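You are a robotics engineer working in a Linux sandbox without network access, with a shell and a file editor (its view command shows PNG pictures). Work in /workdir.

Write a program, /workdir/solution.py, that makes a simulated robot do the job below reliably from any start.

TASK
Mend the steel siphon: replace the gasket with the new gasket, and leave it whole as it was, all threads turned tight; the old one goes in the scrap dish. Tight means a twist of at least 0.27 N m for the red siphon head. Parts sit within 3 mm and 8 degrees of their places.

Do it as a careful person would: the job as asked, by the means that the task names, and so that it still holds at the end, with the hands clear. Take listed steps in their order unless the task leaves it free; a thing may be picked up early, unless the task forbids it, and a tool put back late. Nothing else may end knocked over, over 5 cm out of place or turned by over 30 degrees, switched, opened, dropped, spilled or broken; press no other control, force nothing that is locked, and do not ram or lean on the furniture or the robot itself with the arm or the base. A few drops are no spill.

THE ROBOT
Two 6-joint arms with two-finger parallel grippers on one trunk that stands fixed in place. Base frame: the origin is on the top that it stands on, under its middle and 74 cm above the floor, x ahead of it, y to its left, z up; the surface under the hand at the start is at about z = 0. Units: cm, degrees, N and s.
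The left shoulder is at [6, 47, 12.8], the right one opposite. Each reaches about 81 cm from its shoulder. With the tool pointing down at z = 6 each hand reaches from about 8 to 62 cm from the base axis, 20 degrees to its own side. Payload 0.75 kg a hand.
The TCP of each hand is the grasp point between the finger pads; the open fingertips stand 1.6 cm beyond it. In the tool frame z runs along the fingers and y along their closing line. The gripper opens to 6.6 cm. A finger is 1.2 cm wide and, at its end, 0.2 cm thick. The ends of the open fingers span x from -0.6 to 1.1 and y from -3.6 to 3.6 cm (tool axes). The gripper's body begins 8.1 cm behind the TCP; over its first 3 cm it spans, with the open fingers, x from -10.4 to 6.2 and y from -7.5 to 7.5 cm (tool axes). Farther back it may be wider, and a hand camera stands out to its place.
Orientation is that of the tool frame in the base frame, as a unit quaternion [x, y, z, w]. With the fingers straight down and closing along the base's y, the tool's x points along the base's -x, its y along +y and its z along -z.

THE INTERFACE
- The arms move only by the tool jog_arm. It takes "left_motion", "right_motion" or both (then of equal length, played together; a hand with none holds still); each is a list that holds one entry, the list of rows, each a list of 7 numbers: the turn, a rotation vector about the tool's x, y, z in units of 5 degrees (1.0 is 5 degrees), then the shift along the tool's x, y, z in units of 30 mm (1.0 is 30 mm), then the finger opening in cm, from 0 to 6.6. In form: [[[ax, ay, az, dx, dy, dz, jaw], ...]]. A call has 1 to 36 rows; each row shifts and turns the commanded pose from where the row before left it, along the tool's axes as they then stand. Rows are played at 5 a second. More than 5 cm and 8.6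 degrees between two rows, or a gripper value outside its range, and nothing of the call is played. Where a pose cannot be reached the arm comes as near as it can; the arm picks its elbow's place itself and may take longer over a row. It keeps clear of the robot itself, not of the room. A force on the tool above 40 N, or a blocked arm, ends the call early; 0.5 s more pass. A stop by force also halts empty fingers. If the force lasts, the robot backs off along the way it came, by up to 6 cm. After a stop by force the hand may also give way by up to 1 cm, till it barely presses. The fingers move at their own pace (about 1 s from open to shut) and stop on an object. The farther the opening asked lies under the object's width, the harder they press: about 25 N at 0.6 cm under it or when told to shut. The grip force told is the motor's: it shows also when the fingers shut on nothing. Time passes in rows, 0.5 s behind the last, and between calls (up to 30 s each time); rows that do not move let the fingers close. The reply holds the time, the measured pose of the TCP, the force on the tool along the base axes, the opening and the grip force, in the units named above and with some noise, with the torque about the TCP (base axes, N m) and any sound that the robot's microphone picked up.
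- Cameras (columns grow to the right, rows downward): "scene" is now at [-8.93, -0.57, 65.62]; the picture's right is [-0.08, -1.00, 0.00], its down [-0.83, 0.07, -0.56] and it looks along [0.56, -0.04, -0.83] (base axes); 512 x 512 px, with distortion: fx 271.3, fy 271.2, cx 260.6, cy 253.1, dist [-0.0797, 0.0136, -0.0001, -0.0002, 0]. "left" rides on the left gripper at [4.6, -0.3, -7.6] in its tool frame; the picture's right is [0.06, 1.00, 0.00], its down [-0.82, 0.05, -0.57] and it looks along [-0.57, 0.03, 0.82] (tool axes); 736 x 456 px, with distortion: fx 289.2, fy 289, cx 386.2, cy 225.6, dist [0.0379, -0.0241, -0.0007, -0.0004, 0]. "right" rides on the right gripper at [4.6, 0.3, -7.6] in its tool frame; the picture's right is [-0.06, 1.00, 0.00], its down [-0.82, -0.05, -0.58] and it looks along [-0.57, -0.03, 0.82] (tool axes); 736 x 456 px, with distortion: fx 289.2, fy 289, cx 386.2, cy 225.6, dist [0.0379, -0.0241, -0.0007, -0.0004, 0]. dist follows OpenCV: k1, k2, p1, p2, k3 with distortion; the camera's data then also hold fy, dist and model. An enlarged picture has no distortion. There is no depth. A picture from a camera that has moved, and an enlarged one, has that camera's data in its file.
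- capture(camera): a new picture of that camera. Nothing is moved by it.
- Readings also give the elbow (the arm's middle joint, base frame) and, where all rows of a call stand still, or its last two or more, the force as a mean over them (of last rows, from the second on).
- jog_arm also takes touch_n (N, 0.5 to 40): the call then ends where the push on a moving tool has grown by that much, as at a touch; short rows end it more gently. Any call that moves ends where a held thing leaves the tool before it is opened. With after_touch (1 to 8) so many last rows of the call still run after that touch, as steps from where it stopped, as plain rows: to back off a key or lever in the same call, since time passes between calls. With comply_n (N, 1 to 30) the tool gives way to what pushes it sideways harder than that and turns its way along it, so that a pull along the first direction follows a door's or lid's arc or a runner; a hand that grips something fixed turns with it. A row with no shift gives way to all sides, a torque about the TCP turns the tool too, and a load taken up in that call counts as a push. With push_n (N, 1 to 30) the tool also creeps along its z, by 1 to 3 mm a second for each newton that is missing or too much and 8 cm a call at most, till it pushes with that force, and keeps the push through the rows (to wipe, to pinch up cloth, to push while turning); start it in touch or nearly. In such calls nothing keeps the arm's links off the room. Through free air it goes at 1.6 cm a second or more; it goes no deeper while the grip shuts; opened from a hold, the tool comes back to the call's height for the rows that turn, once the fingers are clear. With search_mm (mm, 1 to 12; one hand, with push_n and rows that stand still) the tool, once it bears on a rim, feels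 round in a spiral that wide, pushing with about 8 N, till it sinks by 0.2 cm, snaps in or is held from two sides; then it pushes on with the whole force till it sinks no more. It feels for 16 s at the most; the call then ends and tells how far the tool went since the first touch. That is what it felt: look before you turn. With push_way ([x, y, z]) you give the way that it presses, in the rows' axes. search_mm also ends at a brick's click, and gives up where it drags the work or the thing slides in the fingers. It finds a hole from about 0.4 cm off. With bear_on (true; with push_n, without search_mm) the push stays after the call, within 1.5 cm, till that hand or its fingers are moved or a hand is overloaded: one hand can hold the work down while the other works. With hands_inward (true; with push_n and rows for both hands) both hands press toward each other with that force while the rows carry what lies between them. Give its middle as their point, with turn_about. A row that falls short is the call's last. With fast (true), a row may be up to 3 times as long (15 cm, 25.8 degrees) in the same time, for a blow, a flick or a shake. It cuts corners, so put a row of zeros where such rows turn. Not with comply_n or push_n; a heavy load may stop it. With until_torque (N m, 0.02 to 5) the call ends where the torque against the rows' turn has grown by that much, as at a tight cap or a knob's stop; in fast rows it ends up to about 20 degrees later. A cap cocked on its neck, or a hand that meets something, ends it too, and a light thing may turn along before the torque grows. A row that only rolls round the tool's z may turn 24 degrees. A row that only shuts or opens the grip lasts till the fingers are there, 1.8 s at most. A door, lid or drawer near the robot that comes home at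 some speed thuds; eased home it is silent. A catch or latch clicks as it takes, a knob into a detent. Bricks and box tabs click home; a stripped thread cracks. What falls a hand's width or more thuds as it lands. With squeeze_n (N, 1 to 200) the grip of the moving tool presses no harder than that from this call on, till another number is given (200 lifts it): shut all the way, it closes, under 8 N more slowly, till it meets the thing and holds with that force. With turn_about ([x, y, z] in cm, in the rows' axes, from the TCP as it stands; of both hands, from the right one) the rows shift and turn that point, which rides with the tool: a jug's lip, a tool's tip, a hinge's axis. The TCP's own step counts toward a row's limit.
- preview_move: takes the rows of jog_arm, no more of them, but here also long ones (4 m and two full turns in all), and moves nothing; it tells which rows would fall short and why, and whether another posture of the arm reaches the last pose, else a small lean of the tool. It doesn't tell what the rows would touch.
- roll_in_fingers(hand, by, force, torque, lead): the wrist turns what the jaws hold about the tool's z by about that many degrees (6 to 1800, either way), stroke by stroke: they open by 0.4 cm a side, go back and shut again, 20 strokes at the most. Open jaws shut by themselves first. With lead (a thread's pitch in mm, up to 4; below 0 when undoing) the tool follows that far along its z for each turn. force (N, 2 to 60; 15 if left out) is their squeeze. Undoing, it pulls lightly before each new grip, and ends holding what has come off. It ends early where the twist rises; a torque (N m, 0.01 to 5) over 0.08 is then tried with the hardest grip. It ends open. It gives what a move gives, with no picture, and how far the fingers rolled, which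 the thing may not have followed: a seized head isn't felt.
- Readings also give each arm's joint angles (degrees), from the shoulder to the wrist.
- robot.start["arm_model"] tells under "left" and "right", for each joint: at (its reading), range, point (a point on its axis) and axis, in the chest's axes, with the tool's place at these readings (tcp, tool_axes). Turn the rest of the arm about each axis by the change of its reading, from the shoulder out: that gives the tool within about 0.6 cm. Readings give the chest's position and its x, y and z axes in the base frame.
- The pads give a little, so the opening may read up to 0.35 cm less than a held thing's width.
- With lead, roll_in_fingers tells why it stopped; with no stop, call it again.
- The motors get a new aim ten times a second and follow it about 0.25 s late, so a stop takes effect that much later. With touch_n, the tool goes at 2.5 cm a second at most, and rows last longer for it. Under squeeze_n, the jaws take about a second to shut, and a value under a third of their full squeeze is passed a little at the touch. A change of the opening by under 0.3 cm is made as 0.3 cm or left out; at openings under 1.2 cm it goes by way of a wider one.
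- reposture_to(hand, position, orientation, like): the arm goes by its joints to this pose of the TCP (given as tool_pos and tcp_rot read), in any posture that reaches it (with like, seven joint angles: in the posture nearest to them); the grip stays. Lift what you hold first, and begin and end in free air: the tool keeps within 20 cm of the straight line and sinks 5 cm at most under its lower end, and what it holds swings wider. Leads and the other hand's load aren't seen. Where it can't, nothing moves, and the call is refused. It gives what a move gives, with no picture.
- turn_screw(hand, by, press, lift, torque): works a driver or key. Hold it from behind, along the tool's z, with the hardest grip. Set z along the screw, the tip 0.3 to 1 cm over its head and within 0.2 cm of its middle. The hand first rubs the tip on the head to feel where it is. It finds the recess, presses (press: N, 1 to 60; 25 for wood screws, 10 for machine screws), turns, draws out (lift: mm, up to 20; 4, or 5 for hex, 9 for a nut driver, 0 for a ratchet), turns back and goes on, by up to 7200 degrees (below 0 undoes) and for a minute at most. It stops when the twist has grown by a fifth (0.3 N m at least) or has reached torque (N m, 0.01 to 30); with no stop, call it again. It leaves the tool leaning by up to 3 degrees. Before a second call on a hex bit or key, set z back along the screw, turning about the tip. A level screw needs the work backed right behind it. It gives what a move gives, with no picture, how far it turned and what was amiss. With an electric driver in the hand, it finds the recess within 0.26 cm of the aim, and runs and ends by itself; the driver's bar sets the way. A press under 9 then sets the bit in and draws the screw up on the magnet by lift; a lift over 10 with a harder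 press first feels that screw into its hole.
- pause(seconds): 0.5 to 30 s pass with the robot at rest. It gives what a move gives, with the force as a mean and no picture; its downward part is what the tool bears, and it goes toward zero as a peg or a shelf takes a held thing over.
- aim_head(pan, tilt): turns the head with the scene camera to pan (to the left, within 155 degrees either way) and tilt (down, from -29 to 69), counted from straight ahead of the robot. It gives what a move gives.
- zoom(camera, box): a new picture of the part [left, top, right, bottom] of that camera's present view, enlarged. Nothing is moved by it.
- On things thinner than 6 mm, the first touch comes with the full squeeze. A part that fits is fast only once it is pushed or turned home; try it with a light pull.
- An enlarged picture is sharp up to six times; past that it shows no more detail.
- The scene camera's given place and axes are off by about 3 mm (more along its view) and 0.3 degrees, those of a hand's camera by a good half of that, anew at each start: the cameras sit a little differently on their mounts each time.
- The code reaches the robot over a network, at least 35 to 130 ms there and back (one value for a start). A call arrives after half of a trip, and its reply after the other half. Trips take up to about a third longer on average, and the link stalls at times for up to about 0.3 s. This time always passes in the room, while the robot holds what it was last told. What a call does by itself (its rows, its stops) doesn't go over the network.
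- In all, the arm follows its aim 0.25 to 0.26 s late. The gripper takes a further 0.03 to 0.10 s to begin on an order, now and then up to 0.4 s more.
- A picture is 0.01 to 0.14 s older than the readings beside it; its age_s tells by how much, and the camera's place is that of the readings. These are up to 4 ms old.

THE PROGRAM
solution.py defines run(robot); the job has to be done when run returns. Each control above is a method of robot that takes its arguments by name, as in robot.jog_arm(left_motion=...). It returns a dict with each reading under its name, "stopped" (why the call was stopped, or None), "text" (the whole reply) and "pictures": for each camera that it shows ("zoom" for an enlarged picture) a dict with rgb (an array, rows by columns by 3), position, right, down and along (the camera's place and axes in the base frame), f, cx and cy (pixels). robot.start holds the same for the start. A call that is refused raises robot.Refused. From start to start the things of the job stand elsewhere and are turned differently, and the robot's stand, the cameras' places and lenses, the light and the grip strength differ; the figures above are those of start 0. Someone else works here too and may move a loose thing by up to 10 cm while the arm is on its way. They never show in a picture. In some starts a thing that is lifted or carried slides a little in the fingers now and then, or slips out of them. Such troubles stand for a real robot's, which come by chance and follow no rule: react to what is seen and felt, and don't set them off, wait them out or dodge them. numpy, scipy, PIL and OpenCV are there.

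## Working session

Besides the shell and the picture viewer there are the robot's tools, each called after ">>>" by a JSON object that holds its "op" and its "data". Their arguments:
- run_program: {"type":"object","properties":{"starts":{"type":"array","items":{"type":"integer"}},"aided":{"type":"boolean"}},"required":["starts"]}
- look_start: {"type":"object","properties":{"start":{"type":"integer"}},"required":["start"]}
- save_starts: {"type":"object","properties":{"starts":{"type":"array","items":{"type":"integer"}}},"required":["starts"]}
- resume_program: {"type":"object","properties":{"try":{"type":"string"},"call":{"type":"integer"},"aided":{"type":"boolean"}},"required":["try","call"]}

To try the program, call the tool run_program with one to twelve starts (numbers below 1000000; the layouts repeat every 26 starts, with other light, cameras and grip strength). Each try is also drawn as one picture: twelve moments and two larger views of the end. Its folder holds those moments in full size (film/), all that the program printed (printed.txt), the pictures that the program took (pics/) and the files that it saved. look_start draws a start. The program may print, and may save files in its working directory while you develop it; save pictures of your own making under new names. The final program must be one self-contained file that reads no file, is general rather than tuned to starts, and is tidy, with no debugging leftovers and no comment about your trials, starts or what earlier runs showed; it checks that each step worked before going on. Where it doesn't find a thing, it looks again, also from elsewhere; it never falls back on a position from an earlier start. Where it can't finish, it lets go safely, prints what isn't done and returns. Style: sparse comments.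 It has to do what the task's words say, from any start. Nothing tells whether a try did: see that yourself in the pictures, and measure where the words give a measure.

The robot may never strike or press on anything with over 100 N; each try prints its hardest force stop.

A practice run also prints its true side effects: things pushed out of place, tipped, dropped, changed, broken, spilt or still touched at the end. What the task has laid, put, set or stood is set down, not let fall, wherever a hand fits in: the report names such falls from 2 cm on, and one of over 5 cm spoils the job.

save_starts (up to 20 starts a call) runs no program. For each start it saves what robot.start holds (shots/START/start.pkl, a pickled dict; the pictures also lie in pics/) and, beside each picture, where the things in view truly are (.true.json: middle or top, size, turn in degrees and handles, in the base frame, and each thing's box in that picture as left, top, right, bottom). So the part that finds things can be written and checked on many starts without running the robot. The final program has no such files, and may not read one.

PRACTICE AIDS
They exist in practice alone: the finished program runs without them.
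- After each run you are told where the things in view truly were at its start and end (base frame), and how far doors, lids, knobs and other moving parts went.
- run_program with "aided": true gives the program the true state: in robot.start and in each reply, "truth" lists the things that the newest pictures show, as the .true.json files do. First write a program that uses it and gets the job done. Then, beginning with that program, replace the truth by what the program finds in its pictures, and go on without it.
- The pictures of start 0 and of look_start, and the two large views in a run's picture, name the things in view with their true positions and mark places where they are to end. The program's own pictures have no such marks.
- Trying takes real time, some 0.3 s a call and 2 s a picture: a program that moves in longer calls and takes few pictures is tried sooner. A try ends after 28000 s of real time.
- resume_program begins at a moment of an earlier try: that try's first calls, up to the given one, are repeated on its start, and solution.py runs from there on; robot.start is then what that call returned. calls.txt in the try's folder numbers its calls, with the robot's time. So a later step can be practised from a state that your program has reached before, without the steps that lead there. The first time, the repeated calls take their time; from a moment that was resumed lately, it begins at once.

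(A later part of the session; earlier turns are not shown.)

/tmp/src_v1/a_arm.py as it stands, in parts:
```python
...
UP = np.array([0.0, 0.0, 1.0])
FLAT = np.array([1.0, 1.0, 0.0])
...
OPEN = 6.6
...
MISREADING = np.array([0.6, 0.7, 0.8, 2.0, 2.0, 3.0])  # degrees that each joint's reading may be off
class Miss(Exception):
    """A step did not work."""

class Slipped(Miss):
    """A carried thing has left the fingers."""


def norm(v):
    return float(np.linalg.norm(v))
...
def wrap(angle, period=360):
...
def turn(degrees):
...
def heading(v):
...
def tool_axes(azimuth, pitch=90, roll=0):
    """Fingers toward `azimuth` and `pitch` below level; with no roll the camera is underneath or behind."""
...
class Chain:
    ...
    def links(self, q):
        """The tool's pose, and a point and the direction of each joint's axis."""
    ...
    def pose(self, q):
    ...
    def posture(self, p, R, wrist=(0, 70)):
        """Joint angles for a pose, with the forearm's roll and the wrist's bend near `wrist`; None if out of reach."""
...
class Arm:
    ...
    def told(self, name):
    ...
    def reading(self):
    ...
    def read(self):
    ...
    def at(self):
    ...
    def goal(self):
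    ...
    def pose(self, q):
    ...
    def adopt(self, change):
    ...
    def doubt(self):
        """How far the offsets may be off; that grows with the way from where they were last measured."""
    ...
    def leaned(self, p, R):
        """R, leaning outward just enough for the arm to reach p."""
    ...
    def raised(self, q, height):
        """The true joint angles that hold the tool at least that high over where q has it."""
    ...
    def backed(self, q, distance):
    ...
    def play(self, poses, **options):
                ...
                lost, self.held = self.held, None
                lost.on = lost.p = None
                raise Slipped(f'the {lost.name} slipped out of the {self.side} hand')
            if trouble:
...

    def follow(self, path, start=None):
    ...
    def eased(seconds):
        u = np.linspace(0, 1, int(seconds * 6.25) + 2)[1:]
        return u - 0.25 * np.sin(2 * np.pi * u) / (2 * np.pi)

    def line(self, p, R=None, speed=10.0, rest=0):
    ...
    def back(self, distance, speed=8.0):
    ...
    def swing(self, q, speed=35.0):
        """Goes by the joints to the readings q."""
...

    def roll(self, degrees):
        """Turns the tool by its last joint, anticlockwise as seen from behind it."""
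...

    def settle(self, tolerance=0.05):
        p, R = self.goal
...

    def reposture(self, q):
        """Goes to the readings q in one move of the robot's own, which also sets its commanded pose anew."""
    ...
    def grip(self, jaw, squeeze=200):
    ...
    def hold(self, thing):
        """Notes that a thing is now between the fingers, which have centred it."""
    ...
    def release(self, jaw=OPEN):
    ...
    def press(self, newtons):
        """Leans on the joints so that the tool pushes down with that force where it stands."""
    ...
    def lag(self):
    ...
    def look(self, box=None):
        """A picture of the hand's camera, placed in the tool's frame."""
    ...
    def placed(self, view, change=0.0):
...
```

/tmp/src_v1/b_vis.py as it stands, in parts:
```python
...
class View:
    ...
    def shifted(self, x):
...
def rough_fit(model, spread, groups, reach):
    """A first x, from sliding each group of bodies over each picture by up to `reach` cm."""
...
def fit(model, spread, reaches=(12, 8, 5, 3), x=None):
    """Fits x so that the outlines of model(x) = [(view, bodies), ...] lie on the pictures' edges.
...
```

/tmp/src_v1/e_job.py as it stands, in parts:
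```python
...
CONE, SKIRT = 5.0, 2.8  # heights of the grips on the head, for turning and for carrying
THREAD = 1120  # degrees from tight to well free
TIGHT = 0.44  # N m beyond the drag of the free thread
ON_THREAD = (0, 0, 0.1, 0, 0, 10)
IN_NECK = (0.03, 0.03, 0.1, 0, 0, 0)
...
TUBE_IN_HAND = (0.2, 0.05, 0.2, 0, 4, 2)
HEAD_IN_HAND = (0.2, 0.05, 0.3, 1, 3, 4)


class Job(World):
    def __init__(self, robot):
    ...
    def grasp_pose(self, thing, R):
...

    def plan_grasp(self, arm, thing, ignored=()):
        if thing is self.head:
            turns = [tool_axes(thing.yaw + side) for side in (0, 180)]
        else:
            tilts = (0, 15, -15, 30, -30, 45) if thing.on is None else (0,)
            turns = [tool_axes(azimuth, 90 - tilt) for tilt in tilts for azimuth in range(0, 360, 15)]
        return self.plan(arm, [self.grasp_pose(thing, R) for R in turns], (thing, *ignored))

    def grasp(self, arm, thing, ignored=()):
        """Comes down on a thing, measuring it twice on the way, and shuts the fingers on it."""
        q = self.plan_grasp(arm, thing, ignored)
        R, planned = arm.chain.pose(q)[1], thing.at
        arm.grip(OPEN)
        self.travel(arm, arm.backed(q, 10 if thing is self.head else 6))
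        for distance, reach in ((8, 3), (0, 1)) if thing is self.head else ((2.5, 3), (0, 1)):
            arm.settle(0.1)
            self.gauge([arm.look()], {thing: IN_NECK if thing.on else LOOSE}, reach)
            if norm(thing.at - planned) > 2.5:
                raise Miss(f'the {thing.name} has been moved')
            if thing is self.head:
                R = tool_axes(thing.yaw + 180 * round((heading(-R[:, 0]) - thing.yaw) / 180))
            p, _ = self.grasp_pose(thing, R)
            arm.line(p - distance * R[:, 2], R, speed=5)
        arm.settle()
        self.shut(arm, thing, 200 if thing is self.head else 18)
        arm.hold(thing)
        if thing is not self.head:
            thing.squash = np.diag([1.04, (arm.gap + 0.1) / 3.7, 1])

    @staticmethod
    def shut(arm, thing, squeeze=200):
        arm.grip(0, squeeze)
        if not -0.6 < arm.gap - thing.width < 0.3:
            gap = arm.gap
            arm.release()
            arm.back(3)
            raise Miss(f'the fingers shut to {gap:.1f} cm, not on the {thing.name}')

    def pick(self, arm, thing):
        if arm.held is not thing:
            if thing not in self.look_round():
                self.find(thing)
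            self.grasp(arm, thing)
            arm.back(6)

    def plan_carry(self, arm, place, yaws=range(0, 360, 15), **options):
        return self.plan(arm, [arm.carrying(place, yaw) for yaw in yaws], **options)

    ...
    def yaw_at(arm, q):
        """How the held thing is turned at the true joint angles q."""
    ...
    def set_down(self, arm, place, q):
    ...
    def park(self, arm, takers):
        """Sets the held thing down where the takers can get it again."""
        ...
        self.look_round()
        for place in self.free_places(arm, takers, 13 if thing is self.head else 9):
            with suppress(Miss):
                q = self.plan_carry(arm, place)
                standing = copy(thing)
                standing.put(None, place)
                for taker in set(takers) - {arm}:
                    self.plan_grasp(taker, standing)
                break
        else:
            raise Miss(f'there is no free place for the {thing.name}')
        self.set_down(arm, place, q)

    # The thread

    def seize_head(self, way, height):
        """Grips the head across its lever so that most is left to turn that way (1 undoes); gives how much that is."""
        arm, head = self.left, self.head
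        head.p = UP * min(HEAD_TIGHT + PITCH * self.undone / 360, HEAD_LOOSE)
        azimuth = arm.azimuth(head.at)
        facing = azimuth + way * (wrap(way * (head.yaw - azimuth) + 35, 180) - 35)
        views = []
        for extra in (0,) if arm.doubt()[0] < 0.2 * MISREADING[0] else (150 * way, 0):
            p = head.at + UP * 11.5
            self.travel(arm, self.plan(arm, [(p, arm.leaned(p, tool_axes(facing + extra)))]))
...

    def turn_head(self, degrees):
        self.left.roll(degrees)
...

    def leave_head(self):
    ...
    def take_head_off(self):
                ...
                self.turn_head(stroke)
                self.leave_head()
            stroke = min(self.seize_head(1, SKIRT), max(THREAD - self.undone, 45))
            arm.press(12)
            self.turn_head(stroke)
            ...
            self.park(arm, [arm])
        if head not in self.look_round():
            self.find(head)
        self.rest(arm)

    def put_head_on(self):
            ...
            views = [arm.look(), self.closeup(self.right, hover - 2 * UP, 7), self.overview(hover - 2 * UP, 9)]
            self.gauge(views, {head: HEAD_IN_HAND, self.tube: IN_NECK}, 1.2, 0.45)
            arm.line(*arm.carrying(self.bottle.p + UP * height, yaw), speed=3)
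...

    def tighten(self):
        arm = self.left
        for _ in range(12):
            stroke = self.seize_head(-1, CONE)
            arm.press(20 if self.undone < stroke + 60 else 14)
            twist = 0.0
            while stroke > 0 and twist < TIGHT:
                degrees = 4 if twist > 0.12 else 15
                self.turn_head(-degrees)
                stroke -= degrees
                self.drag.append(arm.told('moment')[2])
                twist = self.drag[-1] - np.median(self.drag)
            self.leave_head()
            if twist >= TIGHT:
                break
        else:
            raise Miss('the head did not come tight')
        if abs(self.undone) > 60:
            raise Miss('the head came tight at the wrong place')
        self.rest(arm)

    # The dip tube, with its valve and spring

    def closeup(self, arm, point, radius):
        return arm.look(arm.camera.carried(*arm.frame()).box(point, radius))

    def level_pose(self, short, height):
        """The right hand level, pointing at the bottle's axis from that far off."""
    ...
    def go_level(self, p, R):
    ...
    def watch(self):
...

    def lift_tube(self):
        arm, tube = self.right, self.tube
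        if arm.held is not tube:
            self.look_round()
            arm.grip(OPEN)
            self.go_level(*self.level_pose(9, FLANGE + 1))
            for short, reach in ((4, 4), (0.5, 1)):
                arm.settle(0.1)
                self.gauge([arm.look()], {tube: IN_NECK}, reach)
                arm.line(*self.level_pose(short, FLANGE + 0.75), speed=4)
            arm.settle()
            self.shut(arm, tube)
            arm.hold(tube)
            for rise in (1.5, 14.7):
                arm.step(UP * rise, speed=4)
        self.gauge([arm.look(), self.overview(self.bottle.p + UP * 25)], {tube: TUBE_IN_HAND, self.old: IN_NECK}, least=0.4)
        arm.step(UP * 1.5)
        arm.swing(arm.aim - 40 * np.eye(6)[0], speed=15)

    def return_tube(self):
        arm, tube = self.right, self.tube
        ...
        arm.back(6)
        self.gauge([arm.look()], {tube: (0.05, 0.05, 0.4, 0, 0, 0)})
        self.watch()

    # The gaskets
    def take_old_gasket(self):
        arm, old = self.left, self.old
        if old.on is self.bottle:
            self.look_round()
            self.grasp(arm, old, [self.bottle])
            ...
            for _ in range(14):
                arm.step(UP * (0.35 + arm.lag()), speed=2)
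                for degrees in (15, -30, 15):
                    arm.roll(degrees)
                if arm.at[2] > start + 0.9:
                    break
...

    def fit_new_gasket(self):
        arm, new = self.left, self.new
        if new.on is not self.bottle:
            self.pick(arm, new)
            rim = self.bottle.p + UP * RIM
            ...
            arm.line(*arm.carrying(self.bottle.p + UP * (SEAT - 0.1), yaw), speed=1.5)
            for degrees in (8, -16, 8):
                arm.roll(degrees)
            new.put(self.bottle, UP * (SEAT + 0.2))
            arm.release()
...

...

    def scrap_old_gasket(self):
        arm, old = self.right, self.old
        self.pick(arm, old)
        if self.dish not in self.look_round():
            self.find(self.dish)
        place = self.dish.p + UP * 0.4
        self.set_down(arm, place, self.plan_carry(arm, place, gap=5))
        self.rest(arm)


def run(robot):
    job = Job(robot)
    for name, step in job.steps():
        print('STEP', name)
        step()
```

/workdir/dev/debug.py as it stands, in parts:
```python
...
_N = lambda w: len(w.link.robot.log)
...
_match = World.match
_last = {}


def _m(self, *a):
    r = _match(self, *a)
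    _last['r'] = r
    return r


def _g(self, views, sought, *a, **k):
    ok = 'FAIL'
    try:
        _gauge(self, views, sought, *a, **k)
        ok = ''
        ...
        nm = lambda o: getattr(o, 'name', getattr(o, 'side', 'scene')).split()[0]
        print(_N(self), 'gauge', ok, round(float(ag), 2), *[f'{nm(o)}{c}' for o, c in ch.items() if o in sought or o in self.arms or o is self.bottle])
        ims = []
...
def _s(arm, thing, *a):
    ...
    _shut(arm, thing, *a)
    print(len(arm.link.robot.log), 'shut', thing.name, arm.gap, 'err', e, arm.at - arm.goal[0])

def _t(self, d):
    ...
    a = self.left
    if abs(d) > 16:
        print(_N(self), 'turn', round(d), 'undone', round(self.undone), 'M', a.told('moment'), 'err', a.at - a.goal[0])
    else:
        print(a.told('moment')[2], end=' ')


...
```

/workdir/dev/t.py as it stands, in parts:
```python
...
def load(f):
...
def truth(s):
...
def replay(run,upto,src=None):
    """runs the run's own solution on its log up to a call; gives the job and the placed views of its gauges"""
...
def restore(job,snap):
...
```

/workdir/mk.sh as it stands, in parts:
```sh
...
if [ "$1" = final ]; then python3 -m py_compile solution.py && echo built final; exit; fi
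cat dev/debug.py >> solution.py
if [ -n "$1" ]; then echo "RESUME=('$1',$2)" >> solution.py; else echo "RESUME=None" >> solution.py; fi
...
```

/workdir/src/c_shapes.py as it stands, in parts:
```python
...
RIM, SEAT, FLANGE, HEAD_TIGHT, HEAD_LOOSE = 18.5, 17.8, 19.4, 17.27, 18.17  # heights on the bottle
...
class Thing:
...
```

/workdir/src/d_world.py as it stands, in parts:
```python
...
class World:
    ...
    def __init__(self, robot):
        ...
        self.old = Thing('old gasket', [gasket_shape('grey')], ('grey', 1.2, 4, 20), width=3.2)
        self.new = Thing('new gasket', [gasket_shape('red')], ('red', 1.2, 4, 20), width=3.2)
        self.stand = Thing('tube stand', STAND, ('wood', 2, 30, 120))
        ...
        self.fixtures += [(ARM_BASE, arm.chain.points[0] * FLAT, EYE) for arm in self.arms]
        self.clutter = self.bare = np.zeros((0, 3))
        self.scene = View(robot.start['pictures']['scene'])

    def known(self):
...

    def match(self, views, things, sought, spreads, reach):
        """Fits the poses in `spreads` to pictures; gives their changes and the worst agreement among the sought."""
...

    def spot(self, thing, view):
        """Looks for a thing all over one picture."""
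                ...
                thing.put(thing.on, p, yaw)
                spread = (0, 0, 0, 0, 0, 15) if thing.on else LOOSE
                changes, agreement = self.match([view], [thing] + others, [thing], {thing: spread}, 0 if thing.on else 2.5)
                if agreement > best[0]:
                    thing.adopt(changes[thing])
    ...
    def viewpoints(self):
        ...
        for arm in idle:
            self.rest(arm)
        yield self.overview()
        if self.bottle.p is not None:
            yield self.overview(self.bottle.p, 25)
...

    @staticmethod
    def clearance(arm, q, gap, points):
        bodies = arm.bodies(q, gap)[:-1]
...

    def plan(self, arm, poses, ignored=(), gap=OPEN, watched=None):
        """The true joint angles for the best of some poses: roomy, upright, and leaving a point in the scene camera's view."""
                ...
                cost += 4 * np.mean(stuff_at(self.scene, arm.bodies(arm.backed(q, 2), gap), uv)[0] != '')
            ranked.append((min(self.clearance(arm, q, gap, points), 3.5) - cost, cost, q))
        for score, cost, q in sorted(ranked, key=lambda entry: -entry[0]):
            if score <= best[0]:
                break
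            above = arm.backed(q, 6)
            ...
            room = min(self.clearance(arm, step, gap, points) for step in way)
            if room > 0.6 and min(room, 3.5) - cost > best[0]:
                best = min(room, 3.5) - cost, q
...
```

```bash
cd /workdir; cat > dev/sub.py <<'E'
def sub(p,*pairs):
    s=open(p).read()
    for a,b in pairs:
        if isinstance(a,tuple):
            i=s.index(a[0]); assert s.count(a[0])==1,a; j=s.index(a[1],i+1) if a[1] else len(s); s=s[:i]+b+s[j:]
        else:
            assert s.count(a)==1,(p,s.count(a),a); s=s.replace(a,b)
    open(p,'w').write(s)
E
python3 - <<'E'
exec(open('dev/sub.py').read())
sub('src/a_arm.py',
("""class Slipped(Miss):
    \"\"\"A carried thing has left the fingers.\"\"\"


""",""),
("""                lost.on = lost.p = None
                raise Slipped(f'the""","""                lost.on = lost.p = None
                raise Miss(f'the"""),
(("    def roll(self, degrees):","    def settle("),'''    def rolled(self, degrees):
        """The aim with the last joint turned, anticlockwise as seen from behind the tool."""
        _, R, _, axes = self.chain.links(self.aim)
        return self.aim - np.eye(6)[5] * degrees * np.sign(axes[5] @ R[:, 2])

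    def roll(self, degrees):
        self.swing(self.rolled(degrees), speed=48)

    def wiggle(self, degrees):
        self.follow([self.rolled(degrees * share) for share in (0.5, 1, 1, 0.5, 0, -0.5, -1, -1, -0.5, 0)])

    def twist(self):
        """The torque that resists a clockwise roll."""
        return -float(self.told('moment') @ self.reading()[1][:, 2])

'''),
("return u - 0.25 * np.sin(2 * np.pi * u) / (2 * np.pi)","return u - 0.25 * np.sin(2 * np.pi * u) / (2 * np.pi)"),
)
sub('src/d_world.py',
(("    def match(self","    def spot("),'''    def match(self, views, things, sought, spreads, reach, turned=0):
        """Fits the poses in `spreads` to pictures; gives their changes and the worst agreement among the sought.

        The search begins with the first sought thing turned by `turned`.
        """
        owners = [thing for thing in things for _ in thing.shapes]
        robot = {arm: arm.bodies(arm.q + arm.offsets, arm.gap) for arm in self.arms}
        covers = [[body for arm in self.arms if arm is not view.arm for body in robot[arm]] for view in views]
        guess = np.outer([owner is next(iter(sought)) for owner in spreads], [0, 0, 0, 0, 0, turned])

        def model(x):
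            changes = dict(zip(spreads, guess + x.reshape(-1, 6)))
            bodies = [body for thing in things for body in thing.bodies(changes)]
            return [(view.arm.placed(view, changes.get(view.arm, 0)) if view.arm else view.shifted(changes.get(view, np.zeros(6))),
                     bodies + cover) for view, cover in zip(views, covers)]

        spread = np.concatenate(list(spreads.values()), dtype=float)
        groups = {thing: [k for k, owner in enumerate(owners) if owner is thing] for thing in things}
        x = rough_fit(model, spread, [groups[thing] for thing in things if thing in spreads], reach) if reach else None
        x, agreeing, wanted = fit(model, spread, x=x)
        agreement = min(agreeing[groups[thing]].sum() / max(wanted[groups[thing]].sum(), 14) for thing in sought)
        return dict(zip(spreads, guess + x.reshape(-1, 6))), agreement

    def gauge(self, views, sought, reach=1.0, least=0.55, turns=(0,)):
        """Measures the sought things (thing: spread), and with them the arms' offsets."""
        spreads = {thing: STEADY for thing in self.known() if thing.on is None}
        spreads.update({thing.on: thing.on.doubt() for thing in sought if thing.on in self.arms})
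        for view in views:
            spreads[view.arm or view] = view.arm.doubt() if view.arm else SCENE
        best = None, 0
        for turned in turns:
            best = max(best, self.match(views, self.known(), sought, {**spreads, **sought}, reach, turned), key=lambda m: m[1])
            if best[1] > 0.78:
                break
        if best[1] < least:
            raise Miss(f'the {" and the ".join(thing.name for thing in sought)} did not show as expected')
        for owner, change in best[0].items():
            if owner not in views:
                owner.adopt(change)

'''),
("""                spread = (0, 0, 0, 0, 0, 15) if thing.on else LOOSE
                changes, agreement = self.match([view], [thing] + others, [thing], {thing: spread}, 0 if thing.on else 2.5)
""","""                spreads = {thing: (0, 0, 0, 0, 0, 15), view: SCENE} if thing.on else {thing: LOOSE}
                changes, agreement = self.match([view], [thing] + others, [thing], spreads, 0 if thing.on else 2.5)
"""),
("    def plan(self, arm, poses, ignored=(), gap=OPEN, watched=None):","    def plan(self, arm, poses, ignored=(), gap=OPEN, watched=None, least=0.8):"),
("            if score <= best[0]:\n","            if score <= best[0]:\n"),
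("""            ranked.append((min(self.clearance(arm, q, gap, points), 3.5) - cost, cost, q))
""","""            cost += sum(2 for shunned in self.shunned if np.abs(q - shunned).max() < 20)
            room = self.clearance(arm, q, gap, points)
            if room > least:
                ranked.append((min(room, 3.5) - cost, cost, q))
"""),
("if room > 0.6 and min","if room > least and min"),
("        self.clutter = self.bare = np.zeros((0, 3))\n","        self.clutter = self.bare = np.zeros((0, 3))\n        self.shunned = []  # postures that did not work out\n"),
)
sub('src/e_job.py',
("TIGHT = 0.44 ","TIGHT = 0.40 "),
("HEAD_IN_HAND = (0.2, 0.05, 0.3, 1, 3, 4)\n","HEAD_IN_HAND = (0.2, 0.05, 0.3, 1, 3, 4)\nALL_ROUND = sorted(range(-168, 181, 12), key=abs)\nNARROW = 5.2  # an opening for a gasket in a tight place\n"),
(("    def plan_grasp(","    @staticmethod\n    def shut("),'''    def plan_grasp(self, arm, thing, ignored=()):
        def poses(tilts, step):
            return [self.grasp_pose(thing, tool_axes(azimuth, 90 - tilt)) for tilt in tilts for azimuth in range(0, 360, step)]

        ignored = thing, *ignored
        if thing is self.head:
            return self.plan(arm, [self.grasp_pose(thing, tool_axes(thing.yaw + side)) for side in (0, 180)], ignored)
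        if thing.on:
            return self.plan(arm, poses([0], 15), ignored)
        with suppress(Miss):
            return self.plan(arm, poses([0, 15, -15, 30, -30], 15), ignored, NARROW)
        return self.plan(arm, poses(range(-35, 36, 5), 5), ignored, NARROW, least=0.25)

    def grasp(self, arm, thing, ignored=()):
        """Comes down on a thing, measuring it twice on the way, and shuts the fingers on it."""
        big = thing is self.head
        q = self.plan_grasp(arm, thing, ignored)
        R, planned = arm.chain.pose(q)[1], thing.at
        arm.grip(OPEN if big or thing.on else NARROW)
        self.travel(arm, arm.backed(q, 10 if big else 6))
        for distance, reach in ((8 if big else 2.5, 3), (0, 1)):
            arm.settle(0.1)
            self.gauge([arm.look()], {thing: IN_NECK if thing.on else LOOSE}, reach, turns=ALL_ROUND if big else (0,))
            if norm(thing.at - planned) > 2.5:
                raise Miss(f'the {thing.name} has been moved')
            if big:
                R = tool_axes(thing.yaw + 180 * round((heading(-R[:, 0]) - thing.yaw) / 180))
            p, _ = self.grasp_pose(thing, R)
            arm.line(p - distance * R[:, 2], R, speed=5)
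        arm.settle()
        self.shut(arm, thing, 200 if big else 18)
        arm.hold(thing)
        if not big:
            thing.squash = np.diag([1.04, (arm.gap + 0.1) / 3.7, 1])

'''),
(("    def pick(","    def plan_carry("),'''    def locate(self, thing):
        if thing.p is None or thing not in self.look_round():
            self.find(thing)

    def retrieve(self, thing, height):
        """Looks for a thing that has slipped: first at its place on the bottle, then on the table."""
        if thing.p is None:
            self.rest(self.right if thing is self.tube else self.left)
            self.look_round()
            thing.put(self.bottle, UP * height)
            if not self.spot(thing, self.overview(self.bottle.p + UP * 12, 14)):
                thing.on = thing.p = None
                self.find(thing)

    def pick(self, arm, thing):
        if arm.held is not thing:
            self.locate(thing)
            self.grasp(arm, thing)
            arm.back(6)

'''),
(("        for place in self.free_places(arm, takers","    # The thread"),'''        for place in self.free_places(arm, takers, 13 if thing is self.head else 9):
            with suppress(Miss):
                q = self.plan_carry(arm, place)
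                standing = copy(thing)
                standing.put(None, place)
                for taker in set(takers) - {arm}:
                    self.plan(taker, [self.grasp_pose(standing, tool_axes(azimuth)) for azimuth in range(0, 360, 15)])
                break
        else:
            raise Miss(f'there is no free place for the {thing.name}')
        self.set_down(arm, place, q)

'''),
(("        facing = azimuth + way * (wrap","    def turn_head("),'''        for reach in (4, 1.5) if arm.doubt()[0] > 0.2 * MISREADING[0] else (1.5,):
            facing = azimuth + way * (wrap(way * (head.yaw - azimuth) + 35, 180) - 35)
            p = head.at + UP * 11.5
            self.travel(arm, self.plan(arm, [(p, arm.leaned(p, tool_axes(facing)))]))
            arm.settle(0.1)
            self.gauge([arm.look()], {head: ON_THREAD}, reach, 0.65, ALL_ROUND)
        self.undone += wrap(head.yaw - self.label_heading() - self.mark - self.undone)
        facing += wrap(head.yaw - facing, 180)
        for above in (8.5, height):
            p = head.at + UP * above
            arm.line(p, arm.leaned(p, tool_axes(facing)), speed=6)
        arm.settle()
        self.shut(arm, head)
        return 100 - way * (facing - azimuth)

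'''),
("""        self.look_round()
        if head.on is self.bottle:
            for _ in range(12):""","""        self.look_round()
        self.retrieve(head, HEAD_LOOSE)
        if head.on is self.bottle:
            for _ in range(12):"""),
("""        if head not in self.look_round():
            self.find(head)
        self.rest(arm)
""","""        self.rest(arm)
        self.locate(head)
"""),
("""        arm, head = self.left, self.head
        self.pick(arm, head)
        self.watch()
""","""        arm, head = self.left, self.head
        self.retrieve(head, HEAD_LOOSE)
        if head.on is self.bottle:
            return
        self.pick(arm, head)
        self.watch()
"""),
("{head: HEAD_IN_HAND, self.tube: IN_NECK}, 1.2, 0.45)","{head: HEAD_IN_HAND, self.tube: IN_NECK}, 1.2, 0.45)"),
("""        self.leave_head()
        self.rest(self.right)
""","""        self.leave_head()
"""),
(("    def tighten(self):","    # The dip tube"),'''    def tighten(self):
        arm = self.left
        self.rest(self.right)
        self.look_round()
        for _ in range(12):
            stroke = self.seize_head(-1, CONE)
            arm.press(20 if self.undone < stroke + 60 else 14)
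            twist = 0.0
            while stroke > 1 and twist < TIGHT:
                degrees = min(stroke, 4 if twist > 0.12 else np.clip(self.undone - 70, 10, 65))
                self.turn_head(-degrees)
                stroke -= degrees
                if self.undone > 60 or not self.drag:
                    self.drag.append(arm.twist())
                twist = arm.twist() - np.median(self.drag)
            self.leave_head()
            if twist >= TIGHT:
                break
        else:
            raise Miss('the head did not come tight')
        self.rest(arm)
        if abs(wrap(self.undone)) > 60:
            raise Miss('the head came tight at the wrong place')

'''),
(("    def lift_tube(self):","    def return_tube("),'''    def lift_tube(self):
        arm, tube = self.right, self.tube
        self.retrieve(tube, FLANGE)
        if arm.held is not tube:
            self.look_round()
            arm.grip(OPEN)
            self.go_level(*self.level_pose(9, FLANGE + 1))
            for short, reach in ((4, 4), (0.5, 1)):
                arm.settle(0.1)
                self.gauge([arm.look()], {tube: IN_NECK}, reach)
                arm.line(*self.level_pose(short, FLANGE + 0.75), speed=4)
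            arm.settle()
            self.shut(arm, tube)
            arm.hold(tube)
            arm.step(UP * 1.5, speed=3)
        arm.step(UP * (FLANGE + 17.5 - tube.at[2]), speed=5)
        self.gauge([arm.look(), self.overview(self.bottle.p + UP * 25)], {tube: TUBE_IN_HAND, self.old: IN_NECK}, least=0.4)
        arm.swing(arm.aim - 40 * np.eye(6)[0], speed=15)

'''),
("""        arm, tube = self.right, self.tube
        self.rest(self.left)
        self.look_round()
""","""        arm, tube = self.right, self.tube
        self.rest(self.left)
        self.retrieve(tube, FLANGE)
        if tube.on is self.bottle:
            return
        self.look_round()
"""),
("""        self.gauge([arm.look()], {tube: (0.05, 0.05, 0.4, 0, 0, 0)})
        self.watch()
""","""        self.gauge([arm.look()], {tube: (0.05, 0.05, 0.4, 0, 0, 0)})
"""),
("""        arm, old = self.left, self.old
        if old.on is self.bottle:""","""        arm, old = self.left, self.old
        self.retrieve(old, SEAT)
        if old.on is self.bottle:"""),
("""                arm.step(UP * (0.35 + arm.lag()), speed=2)
                for degrees in (15, -30, 15):
                    arm.roll(degrees)
""","""                arm.step(UP * (0.4 + arm.lag()), speed=2)
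                arm.wiggle(16)
"""),
("""        arm, new = self.left, self.new
""","""        arm, new = self.left, self.new
        self.retrieve(new, SEAT + 0.3)
"""),
("""            for degrees in (8, -16, 8):
                arm.roll(degrees)
""","""            arm.wiggle(8)
"""),
(("    def scrap_old_gasket(self):",None),'''    def scrap_old_gasket(self):
        arm, old = self.right, self.old
        self.locate(self.dish)
        if old.p is None or norm((old.at - self.dish.p) * FLAT) > 3.5 or arm.held:
            self.pick(arm, old)
            self.locate(self.dish)
            place = self.dish.p + UP * 0.4
            self.set_down(arm, place, self.plan_carry(arm, place, gap=OPEN))
        self.rest(arm)
        self.gauge([self.overview(self.dish.p, 10)], {old: LOOSE, self.dish: STEADY}, least=0.4)
        if norm((old.at - self.dish.p) * FLAT) > 3.5:
            raise Miss('the old gasket is not in the dish')

    # Trouble

    def recover(self):
        """Frees the hands of whatever they were working on, and brings them into open air."""
        for arm in self.arms:
            with suppress(Miss):
                if arm.load.any():
                    arm.press(0)
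                if not arm.held and arm.gap < OPEN - 0.3:
                    arm.release()
                    arm.back(4)
                arm.line(*arm.chain.pose(arm.raised(arm.aim + arm.offsets, TRAVEL_HEIGHT)), speed=6)
                arm.reposture(arm.q)
            arm.gauged_at = None

    def give_up(self):
        if self.left.held:
            with suppress(Miss):
                self.park(self.left, [self.left])
        with suppress(Miss):
            if self.right.held is self.tube:
                self.return_tube()
            elif self.right.held:
                self.park(self.right, [self.right])
        for arm in self.arms:
            with suppress(Miss):
                self.rest(arm)


def run(robot):
    job = Job(robot)
    steps = job.steps()
    for done, (name, step) in enumerate(steps):
        for _ in range(4):
            try:
                step()
                break
            except Miss as miss:
                print(f'While {name}: {miss}.')
                job.recover()
        else:
            job.give_up()
            print('Not done:', ', '.join(name for name, _ in steps[done:]) + '.')
            return
    print('The gasket is replaced, the head is tight and the old gasket is in the dish.')
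'''),
)
sub('dev/debug.py',
("""    r = _match(self, *a)
    _last['r'] = r
""","""    r = _match(self, *a)
    _last['n'] = _last.get('n', 0) + 1
    if r[1] > _last.get('r', (0, -1))[1]:
        _last['r'] = r
"""),
("    ok = 'FAIL'\n","    ok = 'FAIL'\n    _last.clear()\n"),
("print(_N(self), 'gauge', ok, round(float(ag), 2), *[f'{nm(o)}{c}' for","print(_N(self), 'gauge' + '*' * (_last['n'] > 1) + ok, round(float(ag), 2), *[nm(o) + _f(c) for"),
("_last = {}\n","_last = {}\n_f = lambda c: '[' + ' '.join(f'{x:.2f}'.replace('0.', '.', abs(x) < 0.995) if abs(x) > 0.005 else '0' for x in c) + ']'\n"),
("""    if abs(d) > 16:
        print(_N(self), 'turn', round(d), 'undone', round(self.undone), 'M', a.told('moment'), 'err', a.at - a.goal[0])
    else:
        print(a.told('moment')[2], end=' ')
""","""    if abs(d) > 66 or d > 0:
        print(_N(self), 'turn', round(d), 'undone', round(self.undone), 'M', a.told('moment')[2], 'err', _f(a.at - a.goal[0]), a.gap)
    else:
        print(f'{self.undone:.0f}:{a.twist():.2f}', end=' ')


_label, _steps = World.label_heading, Job.steps


def _l(self):
    h = _label(self)
    print(f'label {h:.0f}', end=' ')
    return h


def _st(self):
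    def wrapped(name, f):
        def g():
            print(_N(self), 'STEP', name, round(self.link.state['clock']), _time.strftime('%H:%M:%S'))
            f()
        return name, g
    return [wrapped(*s) for s in _steps(self)]


World.label_heading, Job.steps = _l, _st
"""),
("arm.gap, 'err', e, arm.at - arm.goal[0])","arm.gap, arm.told('gripper_force'), 'err', _f(e), _f(arm.at - arm.goal[0]))"),
)
E
./mk.sh; cat > /tmp/t1.py <<'E'
exec(open('/workdir/dev/t.py').read())
class Rb: pass
for s in map(int,sys.argv[1:]):
    T=truth(s); r=Rb(); r.start=pickle.load(open(f'/workdir/shots/{s}/start.pkl','rb')); w=Job(r); v=w.scene; L,R=w.arms
    w.head.put(w.bottle,UP*HEAD_TIGHT)
    for th in (w.bottle,w.head,w.dish,w.stand,w.new):
        if not w.spot(th,v): print('nospot',th.name); th.put(None,np.array(T['new gasket']['centre'])*FLAT)
    w.map_table(v)
    for a in w.arms: a.q=a.aim=w.folded(a)
    out=[s,round(w.head.yaw)]; t0=time.time()
    tilt=lambda a,q: round(np.degrees(np.arccos(-a.chain.pose(q)[1][2,2]*.99999)))
    def show(a,q,ign=(),gap=6.6): return f'{a.chain.pose(q)[0].round().astype(int)[:2]} t{tilt(a,q)} j{q[3:].round().astype(int)} c{w.clearance(a,q,gap,w.obstacles(a,ign)):.1f}'
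    w.look_round=lambda: []
    def sd(arm,place,q):
        th=arm.held; out.append(th.name[0].upper()+show(arm,q)); th.put(None,place,w.yaw_at(arm,q)); arm.held=None
    w.set_down=sd
    def attempt(f):
        try: f()
        except Miss as m: out.append('NONE:'+str(m))
    w.head.on,w.head.p,w.head.R=L,np.array([0,0,2.8]),tool_axes(0).T@turn(UP*180); L.held=w.head; w.tube.put(w.bottle,UP*FLANGE)
    attempt(lambda: w.park(L,[L]))
    qa=R.chain.posture(*w.level_pose(0.5,38),LEVEL_WRIST); R.q=qa-40*np.eye(6)[0]; w.tube.p=None
    w.old.on,w.old.p,w.old.R=L,np.array([.33,0,2.5]),tool_axes(0).T; L.held=w.old
    attempt(lambda: w.park(L,w.arms))
    attempt(lambda: out.append('N'+show(L,w.plan_grasp(L,w.new),[w.new],5.2)))
    w.new.p=None
    attempt(lambda: out.append('H'+show(L,w.plan_grasp(L,w.head),[w.head])))
    w.head.put(w.bottle,UP*HEAD_TIGHT,90)
    attempt(lambda: out.append('R'+show(R,w.plan_grasp(R,w.old),[w.old],5.2)))
    w.old.on,w.old.p,w.old.R=R,np.array([.33,0,2.5]),tool_axes(0).T; R.held=w.old
    attempt(lambda: out.append('D'+show(R,w.plan_carry(R,w.dish.p+0.4*UP))))
    print(*out,round(time.time()-t0))
E
python3 /tmp/t1.py $(seq 0 25) 2>&1 | sed 's/  */ /g;s/\[ /[/g' | cut -c1-250
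```

```text
built
0 91 H[5 17] t0 j[0 49 33] c4.9 O[13 -5] t0 j[0 72 -23] c2.7 N[18 18] t0 j[0 49 -38] c2.7 H[5 17] t0 j[0 49 33] c4.9 R[13 -4] t0 j[0 59 -40] c2.4 D[20 -23] t0 j[0 48 31] c2.0 1
1 92 H[16 21] t0 j[0 48 -37] c4.0 O[12 5] t0 j[0 59 -113] c1.7 N[5 18] t0 j[0 48 -74] c3.8 H[16 21] t0 j[0 48 -37] c4.0 R[12 5] t0 j[0 71 -66] c1.6 D[14 -13] t0 j[0 52 62] c1.8 1
2 91 H[12 14] t0 j[0 51 -10] c4.3 O[27 -5] t0 j[0 79 -22] c3.4 N[18 27] t0 j[0 46 14] c3.4 H[12 14] t0 j[0 51 -10] c4.3 R[27 -4] t0 j[0 65 33] c1.9 D[13 -10] t0 j[0 55 79] c2.0 1
3 93 H[7 11] t0 j[0 53 -77] c1.7 O[15 -3] t0 j[0 70 -25] c3.4 N[5 20] t0 j[0 47 2] c3.6 H[7 11] t0 j[0 53 -77] c1.7 R[15 -3] t0 j[0 61 -131] c3.2 D[21 -22] t0 j[0 49 59] c2.0 1
nospot new gasket
4 93 H[5 20] t0 j[0 48 3] c3.6 O[13 -5] t0 j[0 72 -23] c2.7 N[31 18] t15 j[11 67 39] c2.5 H[5 20] t0 j[0 48 3] c3.6 R[14 -5] t15 j[11 41 -36] c3.5 D[21 -23] t0 j[0 49 73] c2.0 1
5 93 H[42 11] t0 j[0 70 0] c3.0 O[30 -2] t0 j[0 76 4] c3.5 N[9 19] t0 j[0 48 -96] c2.9 H[42 11] t0 j[0 70 0] c3.0 R[30 -2] t0 j[0 70 107] c3.7 D[16 -15] t0 j[0 51 42] c1.9 2
6 92 H[7 17] t0 j[0 49 12] c3.7 O[10 -6] t0 j[0 73 -95] c1.2 N[10 1] t10 j[-9 70 -53] c0.3 H[7 17] t0 j[0 49 12] c3.7 R[10 -6] t0 j[0 57 -96] c1.2 D[0 -16] t0 j[0 50 -79] c2.0 4
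7 91 H[6 18] t0 j[0 48 15] c4.6 O[13 1] t0 j[0 63 -54] c2.7 N[21 22] t15 j[20 38 110] c2.5 H[6 18] t0 j[0 48 15] c4.6 R[14 2] t0 j[0 67 6] c1.7 D[22 -11] t0 j[0 56 -84] c1.9 1
8 90 H[10 17] t0 j[0 49 -8] c3.8 O[13 -2] t0 j[0 67 -68] c2.1 N[25 36] t0 j[0 46 0] c4.1 H[10 17] t0 j[0 49 -8] c3.8 R[13 -2] t15 j[-2 41 8] c2.2 D[21 -14] t0 j[0 53 51] c2.0 1
9 94 H[34 49] t0 j[0 48 25] c3.8 O[16 3] t0 j[0 62 -43] c3.0 N[14 20] t0 j[0 47 -1] c5.1 H[34 49] t0 j[0 48 25] c3.8 R[16 3] t15 j[-1 46 4] c3.5 D[12 -13] t0 j[0 52 66] c2.0 1
10 90 H[12 12] t0 j[0 53 -10] c4.1 O[11 -6] t0 j[0 74 25] c1.9 N[10 25] t0 j[0 46 5] c4.3 H[12 12] t0 j[0 53 -10] c4.1 R[10 -6] t0 j[0 57 -36] c2.1 D[23 -6] t0 j[0 61 52] c2.0 1
11 90 H[13 9] t0 j[0 55 -11] c3.4 O[12 -6] t0 j[0 74 23] c3.0 N[14 22] t0 j[0 47 -3] c4.2 H[13 9] t0 j[0 55 -11] c3.4 R[12 -6] t0 j[0 57 96] c3.4 D[27 -6] t0 j[0 63 78] c1.9 1
12 92 H[5 20] t0 j[0 48 3] c4.7 O[12 -6] t0 j[0 74 -81] c2.5 N[19 16] t15 j[20 41 105] c1.6 H[5 20] t0 j[0 48 3] c4.7 R[12 -6] t0 j[0 57 -113] c2.5 D[7 -21] t0 j[0 47 -76] c2.0 1
13 91 H[5 18] t0 j[0 48 -12] c3.7 O[14 6] t0 j[0 58 5] c3.1 N[20 22] t0 j[0 48 -29] c3.3 H[5 18] t0 j[0 48 -12] c3.7 R[14 6] t0 j[0 74 22] c3.7 D[19 -10] t0 j[0 55 70] c1.8 1
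14 93 H[5 17] t0 j[0 49 -57] c4.0 O[30 -6] t0 j[0 87 6] c1.3 N[15 25] t0 j[0 46 -96] c3.3 H[5 17] t0 j[0 49 -57] c4.0 R[30 -6] t0 j[0 64 104] c3.5 D[17 -14] t0 j[0 52 56] c2.0 1
15 93 H[7 17] t0 j[0 49 12] c4.2 O[15 0] t0 j[0 65 -56] c3.2 N[6 31] t0 j[0 47 0] c3.7 H[7 17] t0 j[0 49 12] c4.2 R[15 0] t15 j[5 43 -15] c3.3 D[14 -16] t0 j[0 50 60] c2.0 1
16 91 H[30 49] t0 j[0 47 54] c3.6 O[13 3] t0 j[0 61 -54] c2.7 N[11 17] t0 j[0 49 -39] c3.2 H[30 49] t0 j[0 47 54] c3.6 R[14 3] t0 j[0 69 6] c1.6 D[14 -14] t0 j[0 51 -75] c2.0 1
17 90 H[5 17] t0 j[0 49 33] c3.6 O[32 0] t0 j[0 74 16] c3.4 N[17 21] t15 j[-19 35 -120] c2.1 H[5 17] t0 j[0 49 33] c3.6 R[32 0] t0 j[0 74 106] c3.4 D[22 -13] t0 j[0 54 34] c1.8 2
18 93 H[10 14] t0 j[0 51 -23] c2.8 O[10 -11] t0 j[0 85 -49] c3.3 N[7 27] t0 j[0 46 -3] c4.8 H[10 14] t0 j[0 51 -23] c2.8 R[10 -11] t0 j[0 53 -127] c2.9 D[23 -21] t0 j[0 50 12] c1.8 1
19 92 H[6 18] t0 j[0 48 15] c4.6 O[15 5] t0 j[0 59 -132] c3.4 N[22 18] t0 j[0 50 46] c2.8 H[6 18] t0 j[0 48 15] c4.6 R[15 5] t0 j[0 72 -70] c3.4 D[16 -11] t0 j[0 54 59] c1.9 1
20 91 H[6 12] t0 j[0 52 -75] c2.3 O[36 1] t0 j[0 77 -3] c4.1 N[7 23] t0 j[0 46 -2] c4.3 H[6 12] t0 j[0 52 -75] c2.3 R[36 2] t0 j[0 83 -2] c4.1 D[22 -6] t0 j[0 61 39] c1.2 2
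21 94 H[12 18] t0 j[0 49 -12] c4.6 O[13 -5] t0 j[0 72 -23] c2.7 N[21 39] t0 j[0 47 -1] c4.3 H[12 18] t0 j[0 49 -12] c4.6 R[13 -4] t0 j[0 59 -40] c2.4 D[32 -18] t0 j[0 56 33] c2.0 1
22 92 H[9 17] t0 j[0 49 -6] c3.7 O[13 -2] t0 j[0 67 -68] c2.7 N[25 16] t15 j[-7 34 21] c1.3 H[9 17] t0 j[0 49 -6] c3.7 R[13 -2] t0 j[0 62 -129] c2.7 D[24 -13] t0 j[0 55 18] c1.8 1
23 93 H[5 15] t0 j[0 50 33] c3.3 O[12 0] t0 j[0 64 -52] c1.4 N[0 27] t0 j[0 46 17] c4.0 H[5 15] t0 j[0 50 33] c3.3 R[12 0] t0 j[0 65 -7] c0.9 D[22 -9] t0 j[0 58 82] c2.0 1
24 93 H[5 18] t0 j[0 48 -12] c3.7 O[13 -5] t0 j[0 72 -23] c2.7 N[15 28] t0 j[0 46 50] c3.6 H[5 18] t0 j[0 48 -12] c3.7 R[14 -5] t15 j[11 41 -36] c3.5 D[26 -20] t0 j[0 51 53] c1.9 1
25 93 H[42 6] t0 j[0 76 4] c4.6 O[13 -3] t0 j[0 69 -23] c2.4 N[8 17] t0 j[0 48 -123] c3.5 H[42 6] t0 j[0 76 4] c4.6 R[14 -3] t15 j[10 42 -35] c2.7 D[12 -19] t0 j[0 48 -87] c2.0 1
```

```bash
cd /workdir
cp /tmp/t1.py dev/plantest.py
```

```text
(no output)
```

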